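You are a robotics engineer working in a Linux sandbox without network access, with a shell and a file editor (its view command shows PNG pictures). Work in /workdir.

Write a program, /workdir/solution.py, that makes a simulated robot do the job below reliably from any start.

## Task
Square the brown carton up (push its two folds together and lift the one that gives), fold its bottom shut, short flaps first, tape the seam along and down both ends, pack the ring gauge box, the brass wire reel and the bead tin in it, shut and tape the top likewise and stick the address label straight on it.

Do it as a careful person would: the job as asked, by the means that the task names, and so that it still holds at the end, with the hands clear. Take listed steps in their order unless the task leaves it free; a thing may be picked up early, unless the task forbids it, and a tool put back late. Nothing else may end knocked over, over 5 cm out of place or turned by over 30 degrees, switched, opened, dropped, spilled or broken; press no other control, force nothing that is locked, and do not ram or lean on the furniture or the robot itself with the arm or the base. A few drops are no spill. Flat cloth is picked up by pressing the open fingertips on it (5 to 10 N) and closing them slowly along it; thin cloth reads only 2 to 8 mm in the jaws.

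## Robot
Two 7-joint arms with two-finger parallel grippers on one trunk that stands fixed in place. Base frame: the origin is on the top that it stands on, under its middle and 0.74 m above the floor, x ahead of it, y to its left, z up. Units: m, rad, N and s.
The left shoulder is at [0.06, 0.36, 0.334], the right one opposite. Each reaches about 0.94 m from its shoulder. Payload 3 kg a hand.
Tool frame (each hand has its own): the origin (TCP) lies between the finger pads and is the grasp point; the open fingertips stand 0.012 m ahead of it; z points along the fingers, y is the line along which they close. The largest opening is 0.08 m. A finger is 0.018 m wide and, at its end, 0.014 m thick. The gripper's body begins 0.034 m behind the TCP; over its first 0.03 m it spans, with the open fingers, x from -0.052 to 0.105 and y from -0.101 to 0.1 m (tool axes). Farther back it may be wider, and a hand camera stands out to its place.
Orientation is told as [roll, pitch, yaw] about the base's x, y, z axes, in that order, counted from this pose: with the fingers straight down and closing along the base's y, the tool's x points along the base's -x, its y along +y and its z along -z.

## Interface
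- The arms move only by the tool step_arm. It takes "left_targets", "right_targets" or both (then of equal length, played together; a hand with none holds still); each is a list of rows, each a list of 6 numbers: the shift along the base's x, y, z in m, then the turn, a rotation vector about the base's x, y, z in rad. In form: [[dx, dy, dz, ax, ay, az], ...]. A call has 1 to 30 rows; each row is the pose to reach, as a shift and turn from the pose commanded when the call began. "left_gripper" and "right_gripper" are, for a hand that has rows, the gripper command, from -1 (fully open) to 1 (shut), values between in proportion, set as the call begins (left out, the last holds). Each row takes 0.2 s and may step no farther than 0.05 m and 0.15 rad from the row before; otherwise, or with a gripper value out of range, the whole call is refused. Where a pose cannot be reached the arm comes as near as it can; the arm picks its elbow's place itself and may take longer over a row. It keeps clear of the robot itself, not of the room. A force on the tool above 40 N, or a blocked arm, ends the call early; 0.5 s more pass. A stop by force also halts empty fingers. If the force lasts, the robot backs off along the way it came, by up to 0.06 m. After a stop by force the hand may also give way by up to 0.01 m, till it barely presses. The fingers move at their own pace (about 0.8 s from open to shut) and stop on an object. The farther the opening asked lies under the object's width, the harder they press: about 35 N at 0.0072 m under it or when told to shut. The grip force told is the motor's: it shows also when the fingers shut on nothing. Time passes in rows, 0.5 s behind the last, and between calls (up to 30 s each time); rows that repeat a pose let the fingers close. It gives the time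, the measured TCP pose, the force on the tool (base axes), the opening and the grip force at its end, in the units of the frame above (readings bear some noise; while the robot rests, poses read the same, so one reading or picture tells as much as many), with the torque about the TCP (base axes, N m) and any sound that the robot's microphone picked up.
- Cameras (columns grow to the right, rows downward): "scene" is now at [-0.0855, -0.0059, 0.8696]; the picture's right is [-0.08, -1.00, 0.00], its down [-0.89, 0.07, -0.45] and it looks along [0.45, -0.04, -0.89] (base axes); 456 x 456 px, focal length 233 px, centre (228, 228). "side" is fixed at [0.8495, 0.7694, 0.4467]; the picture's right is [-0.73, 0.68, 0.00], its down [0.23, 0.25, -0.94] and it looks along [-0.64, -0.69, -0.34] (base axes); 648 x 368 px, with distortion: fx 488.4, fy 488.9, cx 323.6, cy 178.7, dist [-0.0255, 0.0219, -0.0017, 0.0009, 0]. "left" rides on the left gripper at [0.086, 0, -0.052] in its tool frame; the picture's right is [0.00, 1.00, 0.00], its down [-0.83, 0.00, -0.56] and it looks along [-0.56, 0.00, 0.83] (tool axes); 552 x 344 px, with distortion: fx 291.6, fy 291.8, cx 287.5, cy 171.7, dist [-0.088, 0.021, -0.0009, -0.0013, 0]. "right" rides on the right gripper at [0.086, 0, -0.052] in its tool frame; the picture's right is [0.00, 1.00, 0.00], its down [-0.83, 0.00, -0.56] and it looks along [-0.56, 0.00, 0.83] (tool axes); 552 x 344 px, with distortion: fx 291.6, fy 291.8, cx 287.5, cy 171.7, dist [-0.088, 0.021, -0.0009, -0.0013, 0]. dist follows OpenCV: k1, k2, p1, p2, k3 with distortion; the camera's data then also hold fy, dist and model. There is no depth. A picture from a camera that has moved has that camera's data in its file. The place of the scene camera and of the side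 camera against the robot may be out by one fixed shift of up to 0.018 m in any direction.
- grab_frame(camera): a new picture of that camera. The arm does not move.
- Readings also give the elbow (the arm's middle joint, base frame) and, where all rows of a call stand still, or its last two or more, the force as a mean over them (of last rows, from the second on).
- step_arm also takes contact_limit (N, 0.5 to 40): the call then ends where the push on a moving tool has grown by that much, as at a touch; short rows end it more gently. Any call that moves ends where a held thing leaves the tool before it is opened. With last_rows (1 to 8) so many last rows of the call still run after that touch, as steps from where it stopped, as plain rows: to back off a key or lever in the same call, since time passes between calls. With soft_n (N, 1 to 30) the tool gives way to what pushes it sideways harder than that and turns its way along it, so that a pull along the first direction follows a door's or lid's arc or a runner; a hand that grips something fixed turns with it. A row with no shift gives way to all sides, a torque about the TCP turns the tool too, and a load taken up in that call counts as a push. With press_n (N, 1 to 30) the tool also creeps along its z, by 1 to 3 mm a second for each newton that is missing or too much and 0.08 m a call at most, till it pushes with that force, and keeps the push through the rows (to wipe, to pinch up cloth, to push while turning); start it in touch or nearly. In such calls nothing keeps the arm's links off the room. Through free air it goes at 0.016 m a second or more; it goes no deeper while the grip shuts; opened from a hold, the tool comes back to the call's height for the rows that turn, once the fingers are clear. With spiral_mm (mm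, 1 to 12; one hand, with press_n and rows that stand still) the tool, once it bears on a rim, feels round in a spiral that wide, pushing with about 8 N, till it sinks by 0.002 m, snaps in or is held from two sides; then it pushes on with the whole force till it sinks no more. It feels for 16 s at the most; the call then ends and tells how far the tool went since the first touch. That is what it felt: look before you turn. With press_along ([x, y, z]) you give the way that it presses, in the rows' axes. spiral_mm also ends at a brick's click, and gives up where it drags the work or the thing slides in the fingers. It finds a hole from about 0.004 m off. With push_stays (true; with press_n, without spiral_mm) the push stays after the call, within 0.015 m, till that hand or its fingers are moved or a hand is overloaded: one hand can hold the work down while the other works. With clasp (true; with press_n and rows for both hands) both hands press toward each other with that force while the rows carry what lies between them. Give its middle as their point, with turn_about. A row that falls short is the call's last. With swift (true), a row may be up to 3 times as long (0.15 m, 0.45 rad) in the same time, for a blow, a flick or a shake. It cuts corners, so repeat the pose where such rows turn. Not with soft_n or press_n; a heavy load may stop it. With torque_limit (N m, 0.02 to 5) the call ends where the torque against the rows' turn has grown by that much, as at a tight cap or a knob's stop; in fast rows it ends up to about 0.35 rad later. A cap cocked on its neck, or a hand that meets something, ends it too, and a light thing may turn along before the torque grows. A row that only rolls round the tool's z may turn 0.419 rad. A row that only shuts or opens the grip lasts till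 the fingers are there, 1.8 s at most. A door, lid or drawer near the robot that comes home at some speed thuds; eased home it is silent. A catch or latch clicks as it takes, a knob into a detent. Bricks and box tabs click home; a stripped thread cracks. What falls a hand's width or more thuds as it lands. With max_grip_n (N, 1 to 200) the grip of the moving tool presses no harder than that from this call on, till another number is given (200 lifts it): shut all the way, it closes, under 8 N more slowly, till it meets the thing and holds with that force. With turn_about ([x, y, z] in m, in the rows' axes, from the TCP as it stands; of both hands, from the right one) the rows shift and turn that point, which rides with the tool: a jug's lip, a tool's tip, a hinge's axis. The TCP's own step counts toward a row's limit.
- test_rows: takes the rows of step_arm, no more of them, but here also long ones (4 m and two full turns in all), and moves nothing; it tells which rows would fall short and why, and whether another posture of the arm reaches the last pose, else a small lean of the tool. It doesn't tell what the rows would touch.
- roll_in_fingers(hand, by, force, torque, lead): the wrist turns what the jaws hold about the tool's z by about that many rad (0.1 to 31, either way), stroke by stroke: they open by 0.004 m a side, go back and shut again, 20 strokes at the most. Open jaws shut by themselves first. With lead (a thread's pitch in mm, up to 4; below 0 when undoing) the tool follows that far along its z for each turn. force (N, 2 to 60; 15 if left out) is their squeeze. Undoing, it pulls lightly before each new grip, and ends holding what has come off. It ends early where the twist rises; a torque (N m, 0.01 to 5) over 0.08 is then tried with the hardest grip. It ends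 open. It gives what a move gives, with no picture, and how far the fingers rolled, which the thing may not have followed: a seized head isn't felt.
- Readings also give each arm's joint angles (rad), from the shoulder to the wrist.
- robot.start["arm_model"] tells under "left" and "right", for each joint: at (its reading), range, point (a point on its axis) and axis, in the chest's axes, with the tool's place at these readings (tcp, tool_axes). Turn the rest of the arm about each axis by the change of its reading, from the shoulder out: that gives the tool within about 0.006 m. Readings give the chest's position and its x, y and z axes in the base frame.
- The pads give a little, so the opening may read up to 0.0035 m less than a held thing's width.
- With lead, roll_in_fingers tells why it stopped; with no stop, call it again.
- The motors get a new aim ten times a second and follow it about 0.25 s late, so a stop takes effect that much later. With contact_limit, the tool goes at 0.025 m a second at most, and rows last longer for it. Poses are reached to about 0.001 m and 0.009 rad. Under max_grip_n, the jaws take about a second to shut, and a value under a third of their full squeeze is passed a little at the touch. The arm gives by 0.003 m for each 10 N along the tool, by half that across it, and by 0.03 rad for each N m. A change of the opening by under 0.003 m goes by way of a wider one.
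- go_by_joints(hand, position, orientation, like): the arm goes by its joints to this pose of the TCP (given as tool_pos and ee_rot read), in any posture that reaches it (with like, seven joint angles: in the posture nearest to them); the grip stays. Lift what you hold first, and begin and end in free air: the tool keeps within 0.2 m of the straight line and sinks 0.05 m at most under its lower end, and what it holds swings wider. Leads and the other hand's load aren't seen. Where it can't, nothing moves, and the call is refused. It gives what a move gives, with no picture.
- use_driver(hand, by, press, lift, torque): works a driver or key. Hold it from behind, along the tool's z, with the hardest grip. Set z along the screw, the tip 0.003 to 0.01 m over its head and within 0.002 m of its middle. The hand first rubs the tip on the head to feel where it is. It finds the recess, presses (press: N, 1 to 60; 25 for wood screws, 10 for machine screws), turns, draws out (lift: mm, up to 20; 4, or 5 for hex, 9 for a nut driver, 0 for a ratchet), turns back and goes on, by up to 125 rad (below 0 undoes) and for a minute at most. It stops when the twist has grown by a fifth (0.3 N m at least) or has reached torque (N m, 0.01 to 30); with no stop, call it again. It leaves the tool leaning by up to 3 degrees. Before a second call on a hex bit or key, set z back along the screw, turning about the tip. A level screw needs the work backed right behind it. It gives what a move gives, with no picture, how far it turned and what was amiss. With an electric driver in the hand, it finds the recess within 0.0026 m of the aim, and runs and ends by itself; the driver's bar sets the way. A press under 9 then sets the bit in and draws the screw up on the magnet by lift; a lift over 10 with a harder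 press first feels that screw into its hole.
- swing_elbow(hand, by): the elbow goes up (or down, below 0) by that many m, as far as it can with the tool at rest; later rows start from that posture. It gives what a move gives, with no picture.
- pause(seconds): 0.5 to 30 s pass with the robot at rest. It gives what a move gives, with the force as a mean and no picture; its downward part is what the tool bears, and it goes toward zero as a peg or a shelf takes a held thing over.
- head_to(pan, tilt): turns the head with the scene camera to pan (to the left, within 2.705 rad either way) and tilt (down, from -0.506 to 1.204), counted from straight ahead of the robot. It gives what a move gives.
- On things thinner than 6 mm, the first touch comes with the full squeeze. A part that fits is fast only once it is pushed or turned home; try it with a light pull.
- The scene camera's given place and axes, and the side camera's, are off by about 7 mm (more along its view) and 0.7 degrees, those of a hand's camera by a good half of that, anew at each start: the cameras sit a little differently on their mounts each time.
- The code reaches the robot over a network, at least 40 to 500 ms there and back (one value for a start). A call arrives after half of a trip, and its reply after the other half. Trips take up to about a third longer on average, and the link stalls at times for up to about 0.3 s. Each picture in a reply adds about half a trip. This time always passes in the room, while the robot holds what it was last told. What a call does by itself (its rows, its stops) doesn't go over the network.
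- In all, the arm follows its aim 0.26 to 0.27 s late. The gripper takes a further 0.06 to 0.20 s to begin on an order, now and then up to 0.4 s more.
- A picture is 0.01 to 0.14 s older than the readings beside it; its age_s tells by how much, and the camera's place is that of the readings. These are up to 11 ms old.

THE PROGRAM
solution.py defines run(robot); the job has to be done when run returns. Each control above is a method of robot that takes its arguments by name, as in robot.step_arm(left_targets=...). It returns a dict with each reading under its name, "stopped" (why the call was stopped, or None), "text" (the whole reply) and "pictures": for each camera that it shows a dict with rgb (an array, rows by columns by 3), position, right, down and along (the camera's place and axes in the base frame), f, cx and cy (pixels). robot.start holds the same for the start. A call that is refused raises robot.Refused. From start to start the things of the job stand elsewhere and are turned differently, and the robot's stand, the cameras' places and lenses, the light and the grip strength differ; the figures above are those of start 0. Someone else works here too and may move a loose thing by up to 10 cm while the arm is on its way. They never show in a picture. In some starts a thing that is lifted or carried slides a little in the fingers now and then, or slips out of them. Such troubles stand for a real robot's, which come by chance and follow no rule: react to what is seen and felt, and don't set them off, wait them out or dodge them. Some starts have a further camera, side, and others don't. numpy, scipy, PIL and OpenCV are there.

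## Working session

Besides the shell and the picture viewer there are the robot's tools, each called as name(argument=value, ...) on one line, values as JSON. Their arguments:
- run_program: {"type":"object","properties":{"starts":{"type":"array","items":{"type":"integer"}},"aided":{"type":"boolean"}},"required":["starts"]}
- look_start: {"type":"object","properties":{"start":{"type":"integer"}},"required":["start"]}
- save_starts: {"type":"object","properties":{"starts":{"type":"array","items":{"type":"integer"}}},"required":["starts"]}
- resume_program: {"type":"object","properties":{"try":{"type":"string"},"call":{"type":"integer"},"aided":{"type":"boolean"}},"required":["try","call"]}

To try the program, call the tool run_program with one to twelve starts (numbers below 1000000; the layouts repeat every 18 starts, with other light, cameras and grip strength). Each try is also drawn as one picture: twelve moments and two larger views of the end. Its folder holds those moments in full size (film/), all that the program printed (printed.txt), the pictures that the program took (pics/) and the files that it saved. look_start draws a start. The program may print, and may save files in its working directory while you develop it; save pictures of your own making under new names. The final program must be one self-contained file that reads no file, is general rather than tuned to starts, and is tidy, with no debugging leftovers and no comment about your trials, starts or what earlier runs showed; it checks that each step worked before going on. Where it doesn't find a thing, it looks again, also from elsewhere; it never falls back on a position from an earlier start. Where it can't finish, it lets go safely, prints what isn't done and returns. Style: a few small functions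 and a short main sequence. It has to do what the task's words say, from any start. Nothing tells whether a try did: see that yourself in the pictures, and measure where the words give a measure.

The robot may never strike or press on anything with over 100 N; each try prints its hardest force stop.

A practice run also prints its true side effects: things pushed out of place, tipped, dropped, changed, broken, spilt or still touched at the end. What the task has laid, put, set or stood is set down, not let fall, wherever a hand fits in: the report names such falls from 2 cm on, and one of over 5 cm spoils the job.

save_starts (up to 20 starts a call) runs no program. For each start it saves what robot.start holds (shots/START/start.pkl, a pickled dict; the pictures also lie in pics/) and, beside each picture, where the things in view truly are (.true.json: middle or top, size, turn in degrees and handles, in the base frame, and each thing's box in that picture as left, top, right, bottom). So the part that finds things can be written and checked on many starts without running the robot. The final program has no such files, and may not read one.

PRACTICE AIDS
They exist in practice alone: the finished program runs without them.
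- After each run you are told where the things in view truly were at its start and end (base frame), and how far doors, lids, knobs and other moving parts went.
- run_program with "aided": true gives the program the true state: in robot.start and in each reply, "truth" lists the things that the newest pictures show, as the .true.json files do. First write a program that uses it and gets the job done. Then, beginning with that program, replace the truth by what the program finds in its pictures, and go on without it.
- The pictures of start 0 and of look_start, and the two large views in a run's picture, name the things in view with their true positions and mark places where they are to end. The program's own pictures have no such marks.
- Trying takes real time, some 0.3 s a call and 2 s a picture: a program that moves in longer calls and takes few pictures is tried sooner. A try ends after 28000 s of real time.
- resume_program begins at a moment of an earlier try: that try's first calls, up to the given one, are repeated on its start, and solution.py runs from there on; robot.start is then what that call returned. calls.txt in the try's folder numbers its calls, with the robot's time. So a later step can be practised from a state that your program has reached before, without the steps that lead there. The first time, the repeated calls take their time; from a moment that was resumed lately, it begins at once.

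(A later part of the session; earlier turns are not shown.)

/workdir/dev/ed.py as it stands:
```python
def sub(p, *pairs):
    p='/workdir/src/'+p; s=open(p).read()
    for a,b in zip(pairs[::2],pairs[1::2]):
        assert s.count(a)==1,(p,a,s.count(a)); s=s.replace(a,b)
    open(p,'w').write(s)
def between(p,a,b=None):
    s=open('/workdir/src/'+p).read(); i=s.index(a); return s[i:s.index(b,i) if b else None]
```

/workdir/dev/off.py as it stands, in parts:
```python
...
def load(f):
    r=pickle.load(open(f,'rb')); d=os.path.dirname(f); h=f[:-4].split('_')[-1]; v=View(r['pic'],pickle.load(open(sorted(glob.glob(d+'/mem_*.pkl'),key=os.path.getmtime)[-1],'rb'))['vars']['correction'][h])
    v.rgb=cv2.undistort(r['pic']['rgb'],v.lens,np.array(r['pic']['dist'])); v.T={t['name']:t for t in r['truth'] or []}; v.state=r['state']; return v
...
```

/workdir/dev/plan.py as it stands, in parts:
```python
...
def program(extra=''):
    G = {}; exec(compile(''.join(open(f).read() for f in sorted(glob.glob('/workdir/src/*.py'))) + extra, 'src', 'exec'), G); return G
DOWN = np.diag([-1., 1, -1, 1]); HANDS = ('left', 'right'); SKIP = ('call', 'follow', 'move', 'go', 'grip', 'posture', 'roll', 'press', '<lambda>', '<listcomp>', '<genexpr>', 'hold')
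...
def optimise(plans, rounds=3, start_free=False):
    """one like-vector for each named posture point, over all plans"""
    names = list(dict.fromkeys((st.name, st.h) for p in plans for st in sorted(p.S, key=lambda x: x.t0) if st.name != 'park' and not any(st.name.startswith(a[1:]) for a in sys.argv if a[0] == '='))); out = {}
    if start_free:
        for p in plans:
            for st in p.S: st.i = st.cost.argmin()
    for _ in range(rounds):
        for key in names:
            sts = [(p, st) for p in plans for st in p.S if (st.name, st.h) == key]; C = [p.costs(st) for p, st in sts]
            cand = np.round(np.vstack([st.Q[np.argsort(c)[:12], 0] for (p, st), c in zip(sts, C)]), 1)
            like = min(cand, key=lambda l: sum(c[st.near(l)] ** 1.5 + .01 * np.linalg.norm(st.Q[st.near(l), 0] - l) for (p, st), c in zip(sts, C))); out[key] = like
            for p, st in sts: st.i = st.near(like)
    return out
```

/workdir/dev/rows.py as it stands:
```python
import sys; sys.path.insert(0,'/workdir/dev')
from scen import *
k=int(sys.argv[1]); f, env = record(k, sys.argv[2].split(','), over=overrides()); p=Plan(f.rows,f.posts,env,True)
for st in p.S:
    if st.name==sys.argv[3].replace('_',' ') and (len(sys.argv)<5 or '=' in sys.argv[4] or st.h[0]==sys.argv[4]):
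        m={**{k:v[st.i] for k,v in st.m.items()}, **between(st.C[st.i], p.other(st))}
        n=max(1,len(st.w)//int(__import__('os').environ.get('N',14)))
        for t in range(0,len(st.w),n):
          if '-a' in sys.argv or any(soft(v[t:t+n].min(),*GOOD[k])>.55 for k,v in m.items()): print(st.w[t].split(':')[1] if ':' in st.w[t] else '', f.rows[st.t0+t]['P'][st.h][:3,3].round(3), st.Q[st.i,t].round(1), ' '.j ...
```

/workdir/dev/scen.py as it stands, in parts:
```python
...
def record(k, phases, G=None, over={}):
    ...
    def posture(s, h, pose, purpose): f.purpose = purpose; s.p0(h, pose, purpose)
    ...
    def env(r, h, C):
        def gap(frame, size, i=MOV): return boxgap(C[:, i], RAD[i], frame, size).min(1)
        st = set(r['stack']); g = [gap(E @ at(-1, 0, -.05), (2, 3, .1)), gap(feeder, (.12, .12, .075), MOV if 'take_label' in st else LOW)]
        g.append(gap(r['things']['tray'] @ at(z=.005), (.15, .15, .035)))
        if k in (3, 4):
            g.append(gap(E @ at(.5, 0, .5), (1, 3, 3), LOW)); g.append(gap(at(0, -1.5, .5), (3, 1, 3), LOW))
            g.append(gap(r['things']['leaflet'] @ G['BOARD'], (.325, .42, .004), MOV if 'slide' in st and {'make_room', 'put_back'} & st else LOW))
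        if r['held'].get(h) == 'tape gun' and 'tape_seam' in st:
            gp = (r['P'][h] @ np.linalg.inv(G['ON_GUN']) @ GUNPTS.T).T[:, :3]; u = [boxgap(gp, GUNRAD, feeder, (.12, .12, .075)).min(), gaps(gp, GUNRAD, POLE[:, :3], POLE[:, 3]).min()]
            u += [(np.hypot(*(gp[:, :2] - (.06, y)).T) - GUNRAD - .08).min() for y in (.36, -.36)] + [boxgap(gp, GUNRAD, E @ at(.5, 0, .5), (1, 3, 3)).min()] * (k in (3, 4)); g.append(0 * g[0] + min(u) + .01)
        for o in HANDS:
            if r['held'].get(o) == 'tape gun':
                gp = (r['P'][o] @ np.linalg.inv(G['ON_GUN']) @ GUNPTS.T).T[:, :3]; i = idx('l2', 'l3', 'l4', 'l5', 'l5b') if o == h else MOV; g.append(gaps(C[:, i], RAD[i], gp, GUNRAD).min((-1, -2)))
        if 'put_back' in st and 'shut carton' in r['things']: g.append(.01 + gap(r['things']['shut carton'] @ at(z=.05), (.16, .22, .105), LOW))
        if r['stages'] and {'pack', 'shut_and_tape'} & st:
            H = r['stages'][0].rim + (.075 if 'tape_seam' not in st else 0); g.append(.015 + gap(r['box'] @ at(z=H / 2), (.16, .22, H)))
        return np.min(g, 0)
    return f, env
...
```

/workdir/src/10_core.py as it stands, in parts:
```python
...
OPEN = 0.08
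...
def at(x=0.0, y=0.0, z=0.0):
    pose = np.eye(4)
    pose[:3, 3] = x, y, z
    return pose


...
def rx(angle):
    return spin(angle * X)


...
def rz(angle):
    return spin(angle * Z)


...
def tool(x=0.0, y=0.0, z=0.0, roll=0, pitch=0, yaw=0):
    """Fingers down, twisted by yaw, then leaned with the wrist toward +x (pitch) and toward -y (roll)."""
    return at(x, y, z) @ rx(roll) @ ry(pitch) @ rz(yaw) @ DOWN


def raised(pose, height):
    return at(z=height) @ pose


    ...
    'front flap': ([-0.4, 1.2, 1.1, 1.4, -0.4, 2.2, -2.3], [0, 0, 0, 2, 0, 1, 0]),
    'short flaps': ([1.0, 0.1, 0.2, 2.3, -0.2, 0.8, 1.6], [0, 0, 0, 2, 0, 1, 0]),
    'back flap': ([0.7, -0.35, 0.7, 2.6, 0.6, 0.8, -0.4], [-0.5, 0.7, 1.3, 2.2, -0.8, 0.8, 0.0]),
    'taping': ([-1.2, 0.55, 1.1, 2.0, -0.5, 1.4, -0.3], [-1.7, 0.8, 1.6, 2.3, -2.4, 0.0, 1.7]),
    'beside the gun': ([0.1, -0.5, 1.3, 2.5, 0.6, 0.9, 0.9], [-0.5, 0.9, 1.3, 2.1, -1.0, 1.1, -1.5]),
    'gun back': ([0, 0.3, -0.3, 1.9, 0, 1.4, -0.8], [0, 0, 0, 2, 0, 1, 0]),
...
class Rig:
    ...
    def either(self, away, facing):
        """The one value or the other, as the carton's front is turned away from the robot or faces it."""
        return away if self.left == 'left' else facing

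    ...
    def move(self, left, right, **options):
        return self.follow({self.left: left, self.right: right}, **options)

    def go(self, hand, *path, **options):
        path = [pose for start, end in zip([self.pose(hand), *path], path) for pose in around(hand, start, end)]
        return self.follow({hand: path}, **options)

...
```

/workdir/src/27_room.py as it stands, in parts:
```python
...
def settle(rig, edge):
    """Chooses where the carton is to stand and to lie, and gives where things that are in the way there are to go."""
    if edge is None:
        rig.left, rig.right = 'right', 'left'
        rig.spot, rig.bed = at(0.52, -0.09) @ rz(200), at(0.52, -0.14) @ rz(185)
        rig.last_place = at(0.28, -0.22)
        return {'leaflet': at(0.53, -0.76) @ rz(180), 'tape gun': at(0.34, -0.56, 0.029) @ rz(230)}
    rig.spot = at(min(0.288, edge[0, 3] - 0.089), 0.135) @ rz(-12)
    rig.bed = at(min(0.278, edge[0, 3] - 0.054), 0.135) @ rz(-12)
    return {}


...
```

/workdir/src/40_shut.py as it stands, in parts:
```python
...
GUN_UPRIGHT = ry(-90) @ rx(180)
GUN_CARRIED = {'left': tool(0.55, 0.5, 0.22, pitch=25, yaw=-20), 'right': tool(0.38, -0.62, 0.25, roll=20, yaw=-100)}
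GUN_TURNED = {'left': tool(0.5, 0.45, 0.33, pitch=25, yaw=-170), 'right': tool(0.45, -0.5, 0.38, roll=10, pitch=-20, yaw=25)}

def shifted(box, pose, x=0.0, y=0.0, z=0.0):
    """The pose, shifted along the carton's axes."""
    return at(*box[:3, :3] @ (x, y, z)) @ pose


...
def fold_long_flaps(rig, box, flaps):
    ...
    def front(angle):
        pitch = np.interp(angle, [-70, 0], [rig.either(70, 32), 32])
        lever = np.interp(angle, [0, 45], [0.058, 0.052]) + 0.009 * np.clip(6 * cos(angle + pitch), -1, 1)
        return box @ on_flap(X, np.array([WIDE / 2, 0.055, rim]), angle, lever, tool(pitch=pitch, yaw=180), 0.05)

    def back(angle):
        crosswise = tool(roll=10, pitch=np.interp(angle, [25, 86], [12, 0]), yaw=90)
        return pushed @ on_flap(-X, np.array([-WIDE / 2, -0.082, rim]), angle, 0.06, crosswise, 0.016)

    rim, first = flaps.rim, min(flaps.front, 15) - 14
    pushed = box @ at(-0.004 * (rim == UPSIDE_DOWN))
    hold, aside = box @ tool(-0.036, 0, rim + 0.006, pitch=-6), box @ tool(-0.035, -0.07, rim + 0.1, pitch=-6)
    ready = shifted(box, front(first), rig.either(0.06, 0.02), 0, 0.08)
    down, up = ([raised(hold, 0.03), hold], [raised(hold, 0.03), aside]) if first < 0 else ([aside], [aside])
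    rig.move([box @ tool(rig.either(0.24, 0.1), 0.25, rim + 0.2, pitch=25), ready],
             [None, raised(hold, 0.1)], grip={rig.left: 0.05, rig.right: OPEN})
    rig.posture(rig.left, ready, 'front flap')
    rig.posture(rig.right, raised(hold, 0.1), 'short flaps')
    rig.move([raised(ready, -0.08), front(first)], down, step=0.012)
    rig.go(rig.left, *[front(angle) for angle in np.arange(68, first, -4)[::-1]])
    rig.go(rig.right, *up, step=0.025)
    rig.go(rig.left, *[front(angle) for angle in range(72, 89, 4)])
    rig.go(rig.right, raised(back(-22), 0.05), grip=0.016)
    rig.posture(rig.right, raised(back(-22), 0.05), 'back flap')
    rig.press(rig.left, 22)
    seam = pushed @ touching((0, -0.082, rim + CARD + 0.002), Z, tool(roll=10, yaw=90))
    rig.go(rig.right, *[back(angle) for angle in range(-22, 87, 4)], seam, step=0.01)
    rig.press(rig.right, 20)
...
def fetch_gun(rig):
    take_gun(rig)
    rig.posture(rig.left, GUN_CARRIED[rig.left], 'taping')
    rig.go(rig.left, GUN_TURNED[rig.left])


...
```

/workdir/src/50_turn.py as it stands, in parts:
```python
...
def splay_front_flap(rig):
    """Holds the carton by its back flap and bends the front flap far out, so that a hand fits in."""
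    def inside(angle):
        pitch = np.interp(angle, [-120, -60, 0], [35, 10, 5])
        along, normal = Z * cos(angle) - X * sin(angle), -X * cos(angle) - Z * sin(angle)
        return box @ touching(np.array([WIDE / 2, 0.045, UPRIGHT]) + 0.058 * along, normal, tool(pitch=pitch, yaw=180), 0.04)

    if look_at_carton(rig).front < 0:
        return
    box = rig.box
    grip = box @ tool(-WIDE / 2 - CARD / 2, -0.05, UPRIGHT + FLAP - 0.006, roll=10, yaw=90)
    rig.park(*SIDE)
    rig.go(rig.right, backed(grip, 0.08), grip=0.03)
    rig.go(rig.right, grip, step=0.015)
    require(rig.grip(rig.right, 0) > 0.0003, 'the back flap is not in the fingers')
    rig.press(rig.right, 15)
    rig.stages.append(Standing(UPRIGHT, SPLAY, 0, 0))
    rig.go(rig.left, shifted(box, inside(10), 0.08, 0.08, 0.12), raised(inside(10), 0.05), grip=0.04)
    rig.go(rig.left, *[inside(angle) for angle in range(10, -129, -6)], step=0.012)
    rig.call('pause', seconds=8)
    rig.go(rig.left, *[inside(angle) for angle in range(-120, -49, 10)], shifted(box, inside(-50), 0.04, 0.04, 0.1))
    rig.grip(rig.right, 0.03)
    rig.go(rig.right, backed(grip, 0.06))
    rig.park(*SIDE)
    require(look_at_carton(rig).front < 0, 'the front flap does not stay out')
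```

```bash
cd /workdir/dev; python - <<'E'
from ed import *
sub('40_shut', """    rig.posture(rig.left, GUN_CARRIED[rig.left], 'taping')
    rig.go(rig.left, GUN_TURNED[rig.left])
""", """    rig.posture(rig.left, GUN_CARRIED[rig.left], 'gun out')
    rig.go(rig.left, GUN_TURNED[rig.left])
    rig.posture(rig.left, GUN_TURNED[rig.left], 'taping')
""", "'right': tool(0.45, -0.5, 0.38, roll=10, pitch=-20, yaw=25)}", "'right': tool(0.56, -0.48, 0.36, roll=25, pitch=-35, yaw=25)}")
sub('10_core', """    'taping': ([-1.2, 0.55, 1.1, 2.0, -0.5, 1.4, -0.3], [-1.7, 0.8, 1.6, 2.3, -2.4, 0.0, 1.7]),
""", """    'gun out': ([-1.2, 0.55, 1.1, 2.0, -0.5, 1.4, -0.3], [0.4, -0.4, -1.1, 2.5, -0.1, 1.1, 1.1]),
    'taping': ([-1.2, 0.55, 1.1, 2.0, -0.5, 1.4, -0.3], [1.4, -0.8, -1.5, 2.3, -2.3, 0.0, 1.5]),
""")
E
cat ed.py; N=100 python rows.py 0 shut gun_out l -a | tail -3;  python scen.py 3,4 shut,shut2 -o -a | cut -c1-250
```

```text
def sub(p, *pairs):
    p='/workdir/src/'+p; s=open(p).read()
    for a,b in zip(pairs[::2],pairs[1::2]):
        assert s.count(a)==1,(p,a,s.count(a)); s=s.replace(a,b)
    open(p,'w').write(s)
def between(p,a,b=None):
    s=open('/workdir/src/'+p).read(); i=s.index(a); return s[i:s.index(b,i) if b else None]
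front flap right [1.4, -0.9, -1.3, 3.0, -1.9, 0.7, 1.3]
short flaps left [0.2, 0.5, 0.6, 1.6, -0.2, 1.2, -2.0]
back flap left [0.0, 0.3, 0.5, 2.1, -0.4, 0.6, -0.4]
taping right [-2.5, 0.9, 1.8, 2.4, -0.6, 1.3, 1.6]
beside the gun left [-0.6, 0.8, 1.5, 2.1, -0.9, 1.2, -1.6]
gun back right [-1.7, -0.2, 0.9, 2.4, 0.5, 1.2, 0.7]
3 park L [-0.4 -0.4 0.1 2.5 0.0 1.0 -0.0]
3 park R [-0.4 -0.4 0.1 2.5 0.0 1.0 -0.0]
3 front flap R [1.4 -1.2 -1.0 2.8 -1.3 1.0 1.0] jump=3.5
3 short flaps L [0.2 0.5 0.6 1.6 -0.2 1.2 -2.0]
3 back flap L [0.0 0.2 0.5 2.0 -0.3 0.7 -0.5]
3 park R [-0.4 -0.4 0.0 2.5 0.0 1.0 -0.0] jump=2.2
3 taping R [-2.5 0.9 1.8 2.4 -0.6 1.3 1.6] lim2=-0.095@tape_seam:tape+36 env=0.010@tape_seam:tape+19 arms=0.039@tape_seam:tape+31 jump=3.1
3 beside the gun L [-0.6 0.8 1.5 2.1 -0.9 1.2 -1.6] arms=0.039@tape_seam:tape+31
3 gun back R [-1.7 -0.2 0.9 2.4 0.5 1.2 0.7] jump=2.5
3 park L [-0.4 -0.4 0.0 2.5 0.0 1.0 -0.0] jump=3.2
3 park R [-0.4 -0.4 0.0 2.5 0.0 1.0 -0.0] lim4=-0.029@fold_long_flaps:fold+16 sv=0.009@fold_long_flaps:fold+16 own=0.005@fold_long_flaps:fold+16
3 front flap R [1.4 -0.9 -1.3 3.0 -1.9 0.7 1.3] lim4=0.037@fold_long_flaps:fold+18 jump=3.9
3 short flaps L [0.2 0.6 0.6 1.7 -0.3 1.0 -1.9]
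3 back flap L [0.0 0.3 0.5 2.1 -0.4 0.6 -0.4]
3 park R [-0.4 -0.4 0.0 2.5 0.0 1.0 -0.0]
3 taping R [-2.5 0.9 1.8 2.4 -0.6 1.3 1.6] lim2=-0.116@tape_seam:tape+20 sv=0.042@tape_seam:tape+19 env=-0.029@tape_seam:tape+19 jump=3.1
3 beside the gun L [-0.5 0.9 1.3 2.1 -1.0 1.1 -1.5]
3 gun back R [-1.7 -0.2 0.9 2.4 0.5 1.2 0.7] jump=2.4
3 park L [-0.4 -0.4 0.0 2.5 0.0 1.0 -0.0] jump=3.2
3 park R [-0.4 -0.4 0.0 2.5 0.0 1.0 -0.0]
3 total 32.1
4 park L [-0.4 -0.4 0.1 2.5 0.0 1.0 -0.0]
4 park R [-0.4 -0.4 0.1 2.5 0.0 1.0 -0.0]
4 front flap R [1.4 -1.2 -1.0 2.8 -1.3 1.0 1.0] jump=3.5
4 short flaps L [0.2 0.5 0.6 1.6 -0.2 1.2 -2.0]
4 back flap L [0.0 0.2 0.5 2.0 -0.3 0.7 -0.5]
4 park R [-0.4 -0.4 0.0 2.5 0.0 1.0 -0.0] jump=2.2
4 taping R [-2.5 0.9 1.8 2.4 -0.6 1.3 1.6] lim2=-0.095@tape_seam:tape+36 env=0.010@tape_seam:tape+19 arms=0.039@tape_seam:tape+31 jump=3.1
4 beside the gun L [-0.6 0.8 1.5 2.1 -0.9 1.2 -1.6] arms=0.039@tape_seam:tape+31
4 gun back R [-1.7 -0.2 0.9 2.4 0.5 1.2 0.7] jump=2.5
4 park L [-0.4 -0.4 0.0 2.5 0.0 1.0 -0.0] jump=3.2
4 park R [-0.4 -0.4 0.0 2.5 0.0 1.0 -0.0] lim4=-0.029@fold_long_flaps:fold+16 sv=0.009@fold_long_flaps:fold+16 own=0.005@fold_long_flaps:fold+16
4 front flap R [1.4 -0.9 -1.3 3.0 -1.9 0.7 1.3] lim4=0.037@fold_long_flaps:fold+18 jump=3.9
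4 short flaps L [0.2 0.6 0.6 1.7 -0.3 1.0 -1.9]
4 back flap L [0.0 0.3 0.5 2.1 -0.4 0.6 -0.4]
4 park R [-0.4 -0.4 0.0 2.5 0.0 1.0 -0.0]
4 taping R [-2.5 0.9 1.8 2.4 -0.6 1.3 1.6] lim2=-0.116@tape_seam:tape+20 sv=0.042@tape_seam:tape+19 env=-0.029@tape_seam:tape+19 jump=3.1
4 beside the gun L [-0.5 0.9 1.3 2.1 -1.0 1.1 -1.5]
4 gun back R [-1.7 -0.2 0.9 2.4 0.5 1.2 0.7] jump=2.4
4 park L [-0.4 -0.4 0.0 2.5 0.0 1.0 -0.0] jump=3.2
4 park R [-0.4 -0.4 0.0 2.5 0.0 1.0 -0.0]
4 total 32.1Traceback (most recent call last):
  File "<stdin>", line 2, in <module>
  File "/workdir/dev/ed.py", line 2, in sub
    p='/workdir/src/'+p; s=open(p).read()
                           ~~~~^^^
FileNotFoundError: [Errno 2] No such file or directory: '/workdir/src/40_shut'
```

```bash
cd /workdir/dev; sed -i "s#p='/workdir/src/'+p; s=open(p).read()#p='/workdir/src/'+p.replace('.py','')+'.py'; s=open(p).read()#; s#open('/workdir/src/'+p).read(); i=#open('/workdir/src/'+p.replace('.py','')+'.py').read(); i=#" ed.py; python - <<'E'
from ed import *
sub('40_shut', """    rig.posture(rig.left, GUN_CARRIED[rig.left], 'taping')
    rig.go(rig.left, GUN_TURNED[rig.left])
""", """    rig.posture(rig.left, GUN_CARRIED[rig.left], 'gun out')
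    rig.go(rig.left, GUN_TURNED[rig.left])
    rig.posture(rig.left, GUN_TURNED[rig.left], 'taping')
""", "'right': tool(0.45, -0.5, 0.38, roll=10, pitch=-20, yaw=25)}", "'right': tool(0.56, -0.48, 0.36, roll=25, pitch=-35, yaw=25)}")
sub('10_core', """    'taping': ([-1.2, 0.55, 1.1, 2.0, -0.5, 1.4, -0.3], [-1.7, 0.8, 1.6, 2.3, -2.4, 0.0, 1.7]),
""", """    'gun out': ([-1.2, 0.55, 1.1, 2.0, -0.5, 1.4, -0.3], [0.4, -0.4, -1.1, 2.5, -0.1, 1.1, 1.1]),
    'taping': ([-1.2, 0.55, 1.1, 2.0, -0.5, 1.4, -0.3], [1.4, -0.8, -1.5, 2.3, -2.3, 0.0, 1.5]),
""")
E
N=100 python rows.py 0 shut gun_out l -a | tail -1;  python scen.py 3 shut,shut2 -o -a | grep -iE "gun|taping" | cut -c1-250
```

```text
fetc+3 [0.5  0.45 0.33] [-1.6  0.9  1.8  2.  -0.7  1.9 -2.5] 
gun out right [-2.6, 0.6, 1.8, 2.4, -0.4, 1.1, 1.3]
taping right [-2.0, 1.4, 1.8, 2.4, -1.2, 0.9, 0.1]
beside the gun left [-0.6, 0.8, 1.5, 2.1, -0.9, 1.2, -1.6]
gun back right [-1.7, -0.2, 0.9, 2.4, 0.5, 1.2, 0.7]
3 gun out R [-2.6 0.6 1.8 2.4 -0.4 1.1 1.3] jump=3.0
3 taping R [-2.0 1.4 1.8 2.4 -1.2 0.9 0.1] lim2=-0.030@tape_seam:tape+36 sv=0.040@tape_seam:tape+19 env=0.009@tape_seam:tape+19 arms=0.039@tape_seam:tape+31
3 beside the gun L [-0.6 0.8 1.5 2.1 -0.9 1.2 -1.6] arms=0.039@tape_seam:tape+31
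3 gun back R [-1.7 -0.2 0.9 2.4 0.5 1.2 0.7] jump=2.6
3 gun out R [-2.6 0.6 1.8 2.4 -0.4 1.1 1.3] jump=3.0
3 taping R [-2.0 1.4 1.8 2.4 -1.2 0.9 0.1] lim2=-0.058@tape_seam:tape+20 sv=0.034@tape_seam:tape+19 err=-0.007@tape_seam:tape+20 env=-0.032@tape_seam:tape+19
3 beside the gun L [-0.5 0.9 1.3 2.1 -1.0 1.1 -1.5]
3 gun back R [-1.7 -0.2 0.9 2.4 0.5 1.2 0.7] jump=2.5
```

```bash
cd /workdir/dev; python - <<'E'
from plan import *
G=program(); at,rz,rx=G['at'],G['rz'],G['rx']
b=at(.52,-.09)@rz(200)
for y,z,l in ((.2,.197,-10),(.2,.197,-30),(.175,.137,-42)):
  P=b@at(0,y,z)@rx(l)@G['GUN_UPRIGHT']@G['ON_ROLLER']
  print(P[:3,3],Rot.from_matrix((P@DOWN)[:3,:3]).as_euler('XYZ',degrees=True))
E
sed -i "s/'right': tool(0.56, -0.48, 0.36, roll=25, pitch=-35, yaw=25)}/'right': tool(0.58, -0.42, 0.38, roll=42, pitch=-56, yaw=36)}/" ../src/40_shut.py; python scen.py 3 shut,shut2 -o -a | grep -iE "gun|taping" | cut -c1-250
```

```text
[ 0.61 -0.34  0.37] [ 42.32 -55.75  36.76]
[ 0.63 -0.39  0.34] [ 54.26 -51.2   28.21]
[ 0.63 -0.39  0.25] [ 61.39 -49.02  22.8 ]
gun out right [0.7, -1.0, -1.4, 2.4, -0.7, 1.3, 1.6]
taping right [1.2, -0.8, -1.5, 2.2, -2.7, -0.2, 2.0]
beside the gun left [-0.6, 0.8, 1.5, 2.1, -0.9, 1.2, -1.6]
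gun back right [0.6, -0.6, -1.3, 2.4, -0.4, 1.1, 1.3]
3 gun out R [0.7 -1.0 -1.4 2.4 -0.7 1.3 1.6] jump=2.3
3 taping R [1.2 -0.8 -1.5 2.2 -2.7 -0.2 2.0] lim7=0.004@tape_seam:tape+26 sv=0.034@return_gun:retu+4 arms=0.039@tape_seam:tape+31
3 beside the gun L [-0.6 0.8 1.5 2.1 -0.9 1.2 -1.6] arms=0.039@tape_seam:tape+31
3 gun back R [0.6 -0.6 -1.3 2.4 -0.4 1.1 1.3]
3 gun out R [0.7 -1.0 -1.4 2.4 -0.7 1.3 1.6] jump=2.3
3 taping R [1.2 -0.8 -1.5 2.2 -2.7 -0.2 2.0] lim7=-0.083@tape_seam:tape+34 sv=0.041@return_gun:retu+4 err=-0.009@tape_seam:tape+36 pole=-0.023@tape_seam:tape+33 env=-0.022@tape_seam:tape+19
3 beside the gun L [-0.5 0.9 1.3 2.1 -1.0 1.1 -1.5]
3 gun back R [0.6 -0.6 -1.3 2.4 -0.4 1.1 1.3]
```

```bash
cd /workdir/dev; sed -i 's/        return np.min(g, 0)$/        r["why" + h] = np.array(g)[:, 0].argmin() if len(C) == 1 else -1\n        return np.min(g, 0)/' scen.py; sed -i "s/st.Q\[st.i,t\].round(1), ' '.join/st.Q[st.i,t].round(1), 'g%d' % f.rows[st.t0+t]['why'+st.h], ' '.join/" rows.py;  N=60 python rows.py 3 tape2 taping r | cut -c1-170
```

```text
tape+19 [ 0.63 -0.39  0.18] [ 1.6 -1.4 -2.   2.  -2.5 -0.2  1.6] g5 env=-0.00
tape+19 [ 0.62 -0.37  0.15] [ 1.6 -1.5 -2.   2.  -2.5 -0.2  1.6] g5 env=-0.03
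tape+20 [ 0.61 -0.35  0.15] [ 1.6 -1.6 -2.   2.1 -2.5 -0.1  1.6] g5 lim=0.14 env=-0.02
tape+23 [ 0.61 -0.35  0.17] [ 1.6 -1.5 -2.   2.1 -2.5 -0.1  1.6] g5 env=-0.01
tape+23 [ 0.61 -0.35  0.19] [ 1.6 -1.5 -1.9  2.2 -2.5 -0.1  1.6] g5 env=0.01
tape+30 [0.46 0.08 0.27] [ 2.9 -0.6 -1.7  2.3 -2.1  1.4  1.4] g1 lim=0.01
tape+30 [0.45 0.09 0.27] [ 3.  -0.6 -1.8  2.3 -2.1  1.5  1.4] g1 lim=-0.12
tape+30 [0.45 0.11 0.26] [ 3.1 -0.6 -1.9  2.2 -2.1  1.6  1.3] g1 lim=-0.26
tape+30 [0.44 0.13 0.25] [ 3.2 -0.7 -2.   2.2 -2.1  1.6  1.3] g1 lim=-0.38
tape+30 [0.43 0.15 0.23] [ 3.4 -0.7 -2.   2.1 -2.1  1.7  1.2] g1 lim=-0.49
tape+31 [0.43 0.17 0.22] [ 3.5 -0.8 -2.1  2.1 -2.1  1.8  1.2] g1 lim=-0.59
tape+31 [0.42 0.18 0.2 ] [ 3.5 -0.9 -2.2  2.  -2.1  1.8  1.1] g1 lim=-0.68
tape+31 [0.42 0.18 0.19] [ 3.6 -0.9 -2.2  2.  -2.2  1.8  1.1] g1 lim=-0.71
tape+33 [0.42 0.18 0.17] [ 3.6 -0.9 -2.2  2.  -2.2  1.8  1.1] g1 lim=-0.74
tape+33 [0.42 0.18 0.14] [ 3.6 -1.  -2.3  1.9 -2.2  1.8  1.1] g1 lim=-0.77
tape+33 [0.42 0.18 0.13] [ 3.6 -1.  -2.3  1.9 -2.2  1.8  1.1] g1 lim=-0.79 env=0.02
tape+34 [0.42 0.17 0.14] [ 3.6 -0.9 -2.2  2.  -2.2  1.8  1.2] g1 lim=-0.70
tape+34 [0.43 0.16 0.16] [ 3.5 -0.9 -2.2  2.1 -2.2  1.7  1.3] g1 lim=-0.61
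tape+34 [0.43 0.15 0.18] [ 3.4 -0.8 -2.1  2.1 -2.2  1.7  1.4] g1 lim=-0.52
tape+34 [0.44 0.14 0.19] [ 3.3 -0.8 -2.   2.2 -2.2  1.6  1.5] g1 lim=-0.41
tape+34 [0.44 0.12 0.2 ] [ 3.2 -0.8 -2.   2.2 -2.2  1.5  1.5] g1 lim=-0.31
tape+34 [0.45 0.11 0.21] [ 3.  -0.7 -1.9  2.3 -2.2  1.5  1.6] g1 lim=-0.18
tape+34 [0.45 0.09 0.22] [ 2.9 -0.7 -1.8  2.3 -2.2  1.4  1.7] g1 lim=-0.06
tape+34 [0.46 0.09 0.22] [ 2.9 -0.7 -1.8  2.4 -2.2  1.4  1.8] g1 lim=-0.02
tape+35 [0.45 0.1  0.22] [ 2.9 -0.7 -1.8  2.3 -2.2  1.4  1.8] g1 lim=-0.09
tape+36 [0.45 0.11 0.26] [ 2.9 -0.7 -1.7  2.3 -2.1  1.4  1.7] g6 lim=-0.02
tape+36 [0.45 0.11 0.3 ] [ 2.8 -0.7 -1.6  2.3 -2.1  1.3  1.6] g6 lim=0.06
tape+36 [ 0.42 -0.14  0.34] [ 1.6 -1.3 -1.1  3.  -2.2  1.1  1.4] g7 lim=0.08
tape+36 [ 0.43 -0.17  0.34] [ 1.5 -1.3 -1.1  3.  -2.2  1.   1.4] g7 lim=0.07
tape+36 [ 0.45 -0.21  0.34] [ 1.3 -1.4 -1.2  3.  -2.3  0.9  1.3] g7 lim=0.08
```

```bash
cd /workdir/dev; sed -i "s/'right': tool(0.38, -0.62, 0.25, roll=20, yaw=-100)}/'right': tool(0.55, -0.42, 0.36, roll=15, yaw=-60)}/; s/'right': tool(0.58, -0.42, 0.38, roll=42, pitch=-56, yaw=36)}/'right': tool(0.6, -0.38, 0.38, roll=42, pitch=-56, yaw=36)}/" ../src/40_shut.py; python - <<'E'
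from ed import *
sub('10_core', "[0.4, -0.4, -1.1, 2.5, -0.1, 1.1, 1.1]", "[-1.3, 0.6, 1.2, 2.0, -0.5, 1.2, 0.8]", "'taping': ([-1.2, 0.55, 1.1, 2.0, -0.5, 1.4, -0.3], [1.4, -0.8, -1.5, 2.3, -2.3, 0.0, 1.5])", "'taping': ([-1.6, 0.9, 1.8, 2.0, -0.7, 1.9, -2.5], [-1.7, 0.8, 1.6, 2.3, -2.4, 0.0, 1.7])")
E
python scen.py 3 shut,shut2 -a leaflet=0.53,-0.86,90| grep -iE "gun|taping" | cut -c1-250; N=8 python rows.py 3 shut gun_out r -a;  N=45 python rows.py 3 shut2 taping r leaflet=0.53,-0.86,90 
```

```text
3 gun out R [-1.9 0.7 1.9 2.2 -0.4 1.2 1.3] sv=0.045@fetch_gun:fetc+3 err=-0.008@fetch_gun:fetc+3 jump=2.7
3 taping R [-1.8 0.7 1.6 2.2 -2.4 -0.1 1.7] arms=0.039@tape_seam:tape+31
3 beside the gun L [-0.6 0.8 1.5 2.1 -0.9 1.2 -1.5] arms=0.039@tape_seam:tape+31
3 gun back R [-0.2 -0.2 -0.1 2.2 0.3 1.2 0.7] jump=3.0
3 gun out R [-1.9 0.7 1.9 2.2 -0.4 1.2 1.3] sv=0.045@fetch_gun:fetc+3 err=-0.008@fetch_gun:fetc+3 jump=2.7
3 taping R [-1.8 0.7 1.6 2.2 -2.4 -0.1 1.7] lim4=0.078@tape_seam:tape+36
3 beside the gun L [-0.5 0.9 1.3 2.1 -1.0 1.1 -1.5]
3 gun back R [-0.2 -0.2 -0.1 2.2 0.3 1.2 0.7] jump=3.0
fetc+2 [ 0.55 -0.42  0.36] [-1.9  0.7  1.9  2.2 -0.4  1.2  1.3] g3 
fetc+3 [ 0.56 -0.42  0.36] [-1.9  0.8  1.9  2.2 -0.5  1.1  1.2] g3 
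fetc+3 [ 0.56 -0.41  0.36] [-1.9  0.9  1.9  2.3 -0.6  1.   1.1] g3 
fetc+3 [ 0.57 -0.41  0.37] [-1.9  0.9  1.9  2.4 -0.7  0.9  1. ] g3 
fetc+3 [ 0.57 -0.4   0.37] [-2.   1.   1.9  2.4 -0.8  0.8  0.9] g5 
fetc+3 [ 0.58 -0.4   0.37] [-2.   1.   1.9  2.5 -0.9  0.6  0.8] g5 
fetc+3 [ 0.58 -0.39  0.37] [-2.   1.   1.8  2.5 -1.   0.5  0.7] g5 
fetc+3 [ 0.59 -0.39  0.38] [-1.9  1.   1.8  2.5 -1.2  0.3  0.7] g5 
fetc+3 [ 0.59 -0.38  0.38] [-1.9  0.9  1.7  2.5 -1.4  0.1  0.7] g5 
fetc+3 [ 0.6  -0.38  0.38] [-1.9  0.8  1.6  2.3 -2.  -0.1  1.2] g5 sv=0.05 err=-0.01
tape+36 [ 0.42 -0.14  0.34] [-1.6  1.2  2.1  2.9 -2.2  1.1  1.5] g7 lim=0.08
tape+36 [ 0.45 -0.21  0.34] [-1.8  1.3  2.   2.9 -2.3  0.8  1.3] g7 lim=0.09
```

```bash
cd /workdir; ls shots/3/pics shots/4/pics shots/5/pics | head -30; python - <<'E'
from PIL import Image
import glob
fs=sorted(glob.glob('shots/3/pics/*.png'))+sorted(glob.glob('shots/4/pics/*scene.png'))
ims=[Image.open(f) for f in fs if 'scene' in f or 'side' in f]
W=sum(i.width for i in ims); m=Image.new('RGB',(W,456)); x=0
for i in ims: m.paste(i,(x,0)); x+=i.width
m.save('/tmp/m.png')
E
```

```text
shots/3/pics:
000_left.json
000_left.png
000_left.true.json
000_right.json
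000_right.png
000_right.true.json
000_scene.json
000_scene.png
000_scene.true.json
000_side.json
000_side.png
000_side.true.json

shots/4/pics:
000_left.json
000_left.png
000_left.true.json
000_right.json
000_right.png
000_right.true.json
000_scene.json
000_scene.png
000_scene.true.json
000_side.json
000_side.png
000_side.true.json

shots/5/pics:
000_left.json
```

View /tmp/m.png

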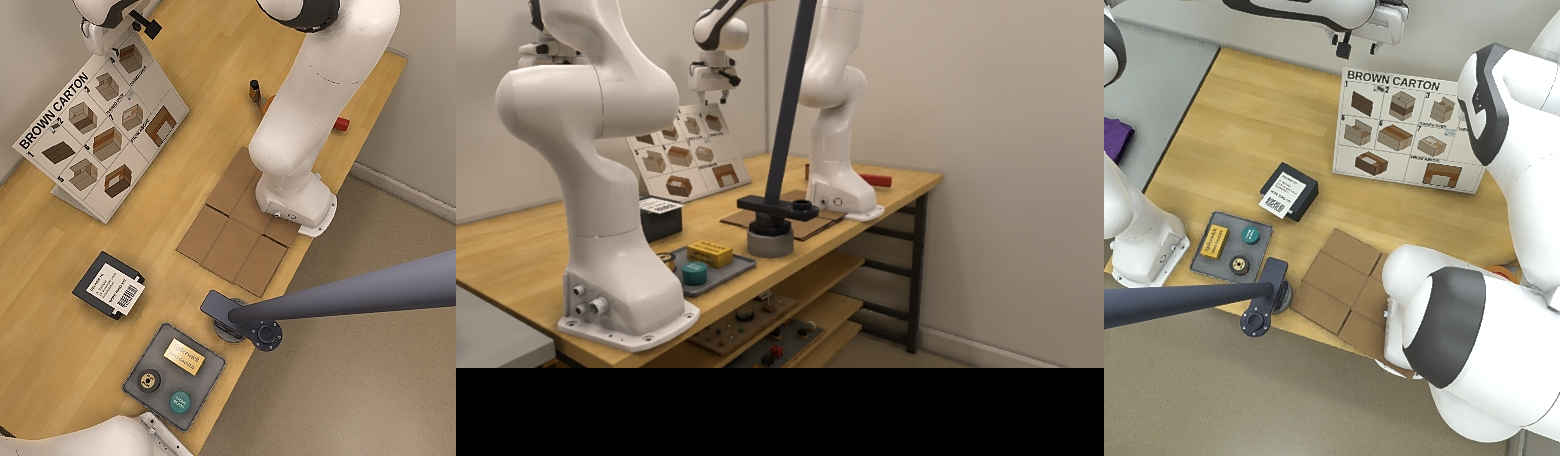

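```bash
cd /workdir; python - <<'E'
from PIL import Image
import json
a=Image.open('shots/3/pics/000_scene.png').crop((0,20,210,240)).resize((525,550),Image.LANCZOS)
m=Image.new('RGB',(1630,690)); m.paste(a,(0,0))
for k,(s,c) in enumerate(((3,'left'),(3,'right'),(4,'left'),(4,'right'))): m.paste(Image.open(f'shots/{s}/pics/000_{c}.png'),(525+552*(k%2),345*(k//2)))
m.save('/tmp/m.png')
d=json.load(open('shots/3/pics/000_scene.true.json')); d=d if isinstance(d,list) else d.get('things',d)
print([t for t in d if 'leaflet' in t['name']])
E
```

```text
[{'name': 'carton leaflet', 'centre': [0.516, -0.26, 0.133], 'size': [0.42, 0.193, 0.265], 'yaw': -90.0, 'tilt': 0, 'foot_top_z': [0.0, 0.265], 'box': [11, 24, 190, 225]}]
```

View /tmp/m.png

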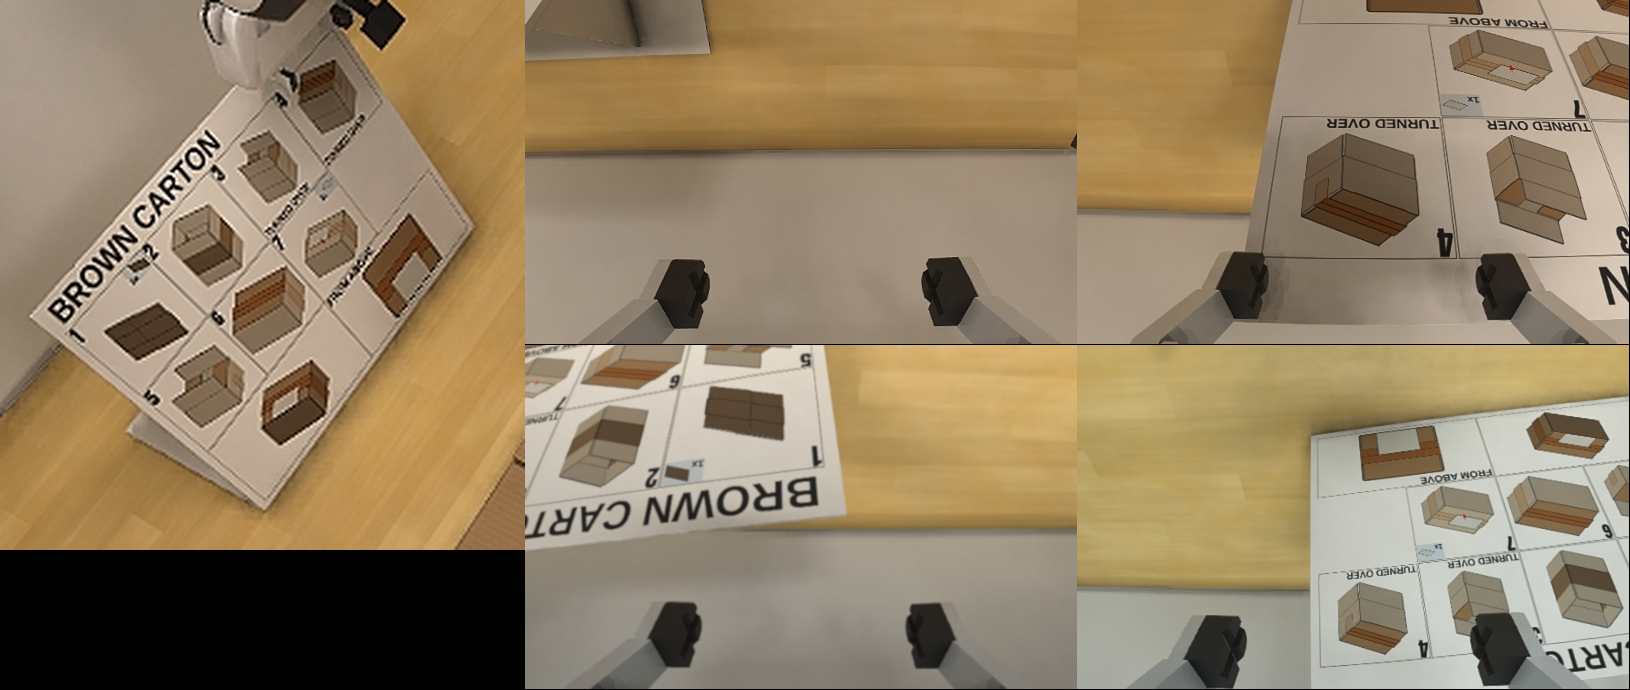

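```bash
cd /workdir/dev; sed -i "s/'leaflet': at(0.53, -0.76)/'leaflet': at(0.6, -0.76)/" ../src/27_room.py; python scen.py 3,4 make,shut,shut2,put | cut -c1-250 | grep -v "park.*\] jump=[0-9.]*$"
```

```text
3 park R [-0.4 -0.4 0.0 2.5 0.0 1.0 -0.0] env=-0.054@slide:slid+18
3 front flap R [0.3 -0.7 0.2 2.9 0.1 0.3 0.1] lim4=0.025@fold_long_flaps:fold+20 sv=0.009@fold_long_flaps:fold+23 err=-0.055@fold_long_flaps:fold+30
3 gun out R [-1.9 0.7 1.9 2.2 -0.4 1.2 1.3] sv=0.045@fetch_gun:fetc+3 err=-0.008@fetch_gun:fetc+3 jump=2.7
3 taping R [-1.8 0.7 1.6 2.2 -2.4 -0.1 1.7] arms=0.039@tape_seam:tape+31
3 beside the gun L [-0.6 0.8 1.5 2.1 -0.9 1.2 -1.5] arms=0.039@tape_seam:tape+31
3 gun back R [-0.2 -0.2 -0.1 2.2 0.3 1.2 0.7] jump=3.0
3 park R [-0.4 -0.4 0.0 2.5 0.0 1.0 -0.0] lim4=-0.029@fold_long_flaps:fold+16 sv=0.009@fold_long_flaps:fold+16 own=0.005@fold_long_flaps:fold+16
3 front flap R [-0.6 -0.5 0.8 3.0 -1.2 -0.4 1.2] lim6=-0.143@fold_long_flaps:fold+20 sv=0.010@fold_long_flaps:fold+30 err=-0.047@fold_long_flaps:fold+30 jump=3.5
3 gun out R [-1.9 0.7 1.9 2.2 -0.4 1.2 1.3] sv=0.045@fetch_gun:fetc+3 err=-0.008@fetch_gun:fetc+3 jump=2.7
3 taping R [-1.8 0.7 1.6 2.2 -2.4 -0.1 1.7] lim4=0.078@tape_seam:tape+36
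3 gun back R [-0.2 -0.2 -0.1 2.2 0.3 1.2 0.7] jump=3.0
3 total 359.8
4 park R [-0.4 -0.4 0.0 2.5 0.0 1.0 -0.0] env=-0.053@slide:slid+18
4 front flap R [0.3 -0.7 0.2 2.9 0.1 0.3 0.1] lim4=0.025@fold_long_flaps:fold+20 sv=0.009@fold_long_flaps:fold+23 err=-0.055@fold_long_flaps:fold+30
4 gun out R [-1.9 0.7 1.9 2.2 -0.4 1.2 1.3] sv=0.045@fetch_gun:fetc+3 err=-0.008@fetch_gun:fetc+3 jump=2.7
4 taping R [-1.8 0.7 1.6 2.2 -2.4 -0.1 1.7] arms=0.039@tape_seam:tape+31
4 beside the gun L [-0.6 0.8 1.5 2.1 -0.9 1.2 -1.5] arms=0.039@tape_seam:tape+31
4 gun back R [-0.2 -0.2 -0.1 2.2 0.3 1.2 0.7] jump=3.0
4 park R [-0.4 -0.4 0.0 2.5 0.0 1.0 -0.0] lim4=-0.029@fold_long_flaps:fold+16 sv=0.009@fold_long_flaps:fold+16 own=0.005@fold_long_flaps:fold+16
4 front flap R [-0.6 -0.5 0.8 3.0 -1.2 -0.4 1.2] lim6=-0.143@fold_long_flaps:fold+20 sv=0.010@fold_long_flaps:fold+30 err=-0.047@fold_long_flaps:fold+30 jump=3.5
4 gun out R [-1.9 0.7 1.9 2.2 -0.4 1.2 1.3] sv=0.045@fetch_gun:fetc+3 err=-0.008@fetch_gun:fetc+3 jump=2.7
4 taping R [-1.8 0.7 1.6 2.2 -2.4 -0.1 1.7] lim4=0.078@tape_seam:tape+36
4 gun back R [-0.2 -0.2 -0.1 2.2 0.3 1.2 0.7] jump=3.0
4 total 360.2
```

```bash
cd /workdir/dev; python - <<'E'
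from ed import *
sub('40_shut', between('40_shut', "    ready = shifted(box, front(first)", "    rig.go(rig.left, *[front(angle) for angle in np.arange"), """    outside = shifted(box, front(first), rig.either(0.06, 0.02))
    ready = raised(rig.either(outside, front(-14)), 0.08)
    down, up = ([raised(hold, 0.03), hold], [raised(hold, 0.03), aside]) if first < 0 else ([aside], [aside])
    rig.move([box @ tool(rig.either(0.24, 0.1), 0.25, rim + 0.2, pitch=25, yaw=rig.either(0, 180)), ready],
             [None, raised(hold, 0.1)], grip={rig.left: 0.05, rig.right: OPEN})
    rig.posture(rig.left, ready, 'front flap')
    rig.posture(rig.right, raised(hold, 0.1), 'short flaps')
    rig.move([raised(outside, 0.08), outside, front(first)], [None, *down], step=0.012)
""")
sub('50_turn', """    rig.go(rig.left, shifted(box, inside(10), 0.08, 0.08, 0.12), raised(inside(10), 0.05), grip=0.04)
""", """    rig.go(rig.left, shifted(box, inside(10), rig.either(0.08, 0), 0.08, 0.12), raised(inside(10), 0.05), grip=0.04)
    rig.posture(rig.left, raised(inside(10), 0.05), 'splaying')
""")
sub('10_core', "    'short flaps':", "    'splaying': ([0, 0, 0, 2, 0, 1, 0], [0, 0, 0, 2, 0, 1, 0]),\n    'short flaps':")
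E
python scen.py 0,11,13 splay -o -w -a | cut -c1-200 | grep -v "park.*\]$"; python scen.py 3,4 splay,shut,shut2 -o -w =gun\ out =taping =beside =back | cut -c1-250 | grep -v "park.*\] jump=[0-9.]*$" | grep -v "^4"
```

```text
splaying left [0.7, -0.4, -0.1, 2.8, -0.0, 0.9, -2.8]
0 splaying L [0.7 -0.4 -0.1 2.8 -0.0 0.8 -2.8]
0 total 0.6
11 splaying L [0.7 -0.4 -0.1 2.8 -0.0 0.9 -2.8]
11 total 0.7
13 park R [-0.4 -0.4 0.0 2.5 0.0 1.0 -0.0] lim4=0.074@park:park+308 sv=0.042@splay_front_flap:spla+13
13 splaying L [0.7 -0.6 -0.0 2.9 0.0 0.9 -2.7]
13 total 2.4
splaying right [2.0, -0.9, -1.4, 2.4, -1.1, 1.1, 0.9]
front flap right [1.5, -1.1, -1.0, 2.8, -1.3, 0.9, 1.0]
short flaps left [0.8, 0.5, -0.1, 1.7, 0.2, 1.0, -2.2]
gun back right [-1.2, -0.3, 0.9, 2.2, 0.5, 1.3, 0.6]
3 splaying R [2.0 -0.9 -1.4 2.4 -1.1 1.1 0.9] jump=3.2
3 front flap R [1.5 -1.1 -1.0 2.8 -1.3 0.9 1.0] jump=3.1
3 back flap L [1.8 0.8 -1.5 2.0 0.9 1.0 -1.2] arms=0.014@fetch_gun:fetc+3
3 gun out R [1.1 1.3 -2.0 2.1 1.3 2.1 0.0] arms=0.014@fetch_gun:fetc+3 jump=3.3
3 taping R [-1.8 0.7 1.6 2.2 -2.4 -0.1 1.7] arms=0.039@tape_seam:tape+31 jump=7.7
3 beside the gun L [-0.6 0.9 1.5 2.0 -0.9 1.2 -1.5] arms=0.039@tape_seam:tape+31 jump=4.1
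3 front flap R [1.6 -1.1 -1.2 2.8 -1.6 1.0 1.1] lim4=0.022@fold_long_flaps:fold+21 jump=3.8
3 back flap L [1.7 0.8 -1.3 2.0 1.0 0.8 -1.3] arms=-0.008@fetch_gun:fetc+3
3 gun out R [1.1 1.3 -2.0 2.1 1.3 2.1 0.0] arms=-0.008@fetch_gun:fetc+3 jump=3.3
3 taping R [-1.8 0.7 1.6 2.2 -2.4 -0.1 1.7] lim4=0.081@tape_seam:tape+36 jump=7.7
3 beside the gun L [-0.6 1.2 1.5 2.1 -1.3 1.3 -1.4] jump=4.2
3 total 24.0
```

```bash
cd /workdir/dev; python - <<'E'
s=open('plan.py').read()
s=s.replace("for st in p.S: st.i = st.cost.argmin()","for st in p.S: st.i = st.cost.argmin() if (st.name, st.h) in names else st.i"); open('plan.py','w').write(s)
E
N=100 python rows.py 0 splay park l -a | grep spla | tail -1; python scen.py 3,4 splay,shut,shut2 -o -w =gun\ out =taping =beside =back | cut -c1-250 | grep -v "park.*\] jump=[0-9.]*$" | grep -v "^4"
```

```text
spla+17 [0.35 0.17 0.23] [ 0.6 -0.4  0.   2.8  0.   0.8 -2.8] g0 
splaying right [2.0, -0.9, -1.4, 2.4, -1.1, 1.1, 0.9]
front flap right [1.5, -1.1, -1.0, 2.8, -1.3, 0.9, 1.0]
short flaps left [-0.2, 1.0, 1.2, 1.6, -0.9, 1.3, -1.6]
gun back right [-1.2, -0.3, 0.9, 2.2, 0.5, 1.3, 0.6]
3 splaying R [2.0 -0.9 -1.4 2.4 -1.1 1.1 0.9] jump=3.2
3 front flap R [1.5 -1.1 -1.0 2.8 -1.3 0.9 1.0] jump=3.1
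3 gun out R [-1.9 0.7 1.9 2.2 -0.5 1.3 1.3] sv=0.041@fetch_gun:fetc+3 jump=2.7
3 taping R [-1.8 0.7 1.6 2.2 -2.4 -0.1 1.6] arms=0.039@tape_seam:tape+31
3 beside the gun L [-0.6 0.9 1.5 2.0 -0.9 1.2 -1.5] arms=0.039@tape_seam:tape+31
3 gun back R [-1.2 -0.3 0.9 2.2 0.5 1.3 0.6] jump=2.2
3 front flap R [1.6 -1.1 -1.2 2.8 -1.6 1.0 1.1] lim4=0.022@fold_long_flaps:fold+21 jump=3.8
3 gun out R [-1.9 0.7 1.9 2.2 -0.5 1.3 1.3] sv=0.041@fetch_gun:fetc+3 jump=2.7
3 taping R [-1.8 0.7 1.6 2.2 -2.4 -0.1 1.6] lim4=0.077@tape_seam:tape+36
3 total 13.4
```

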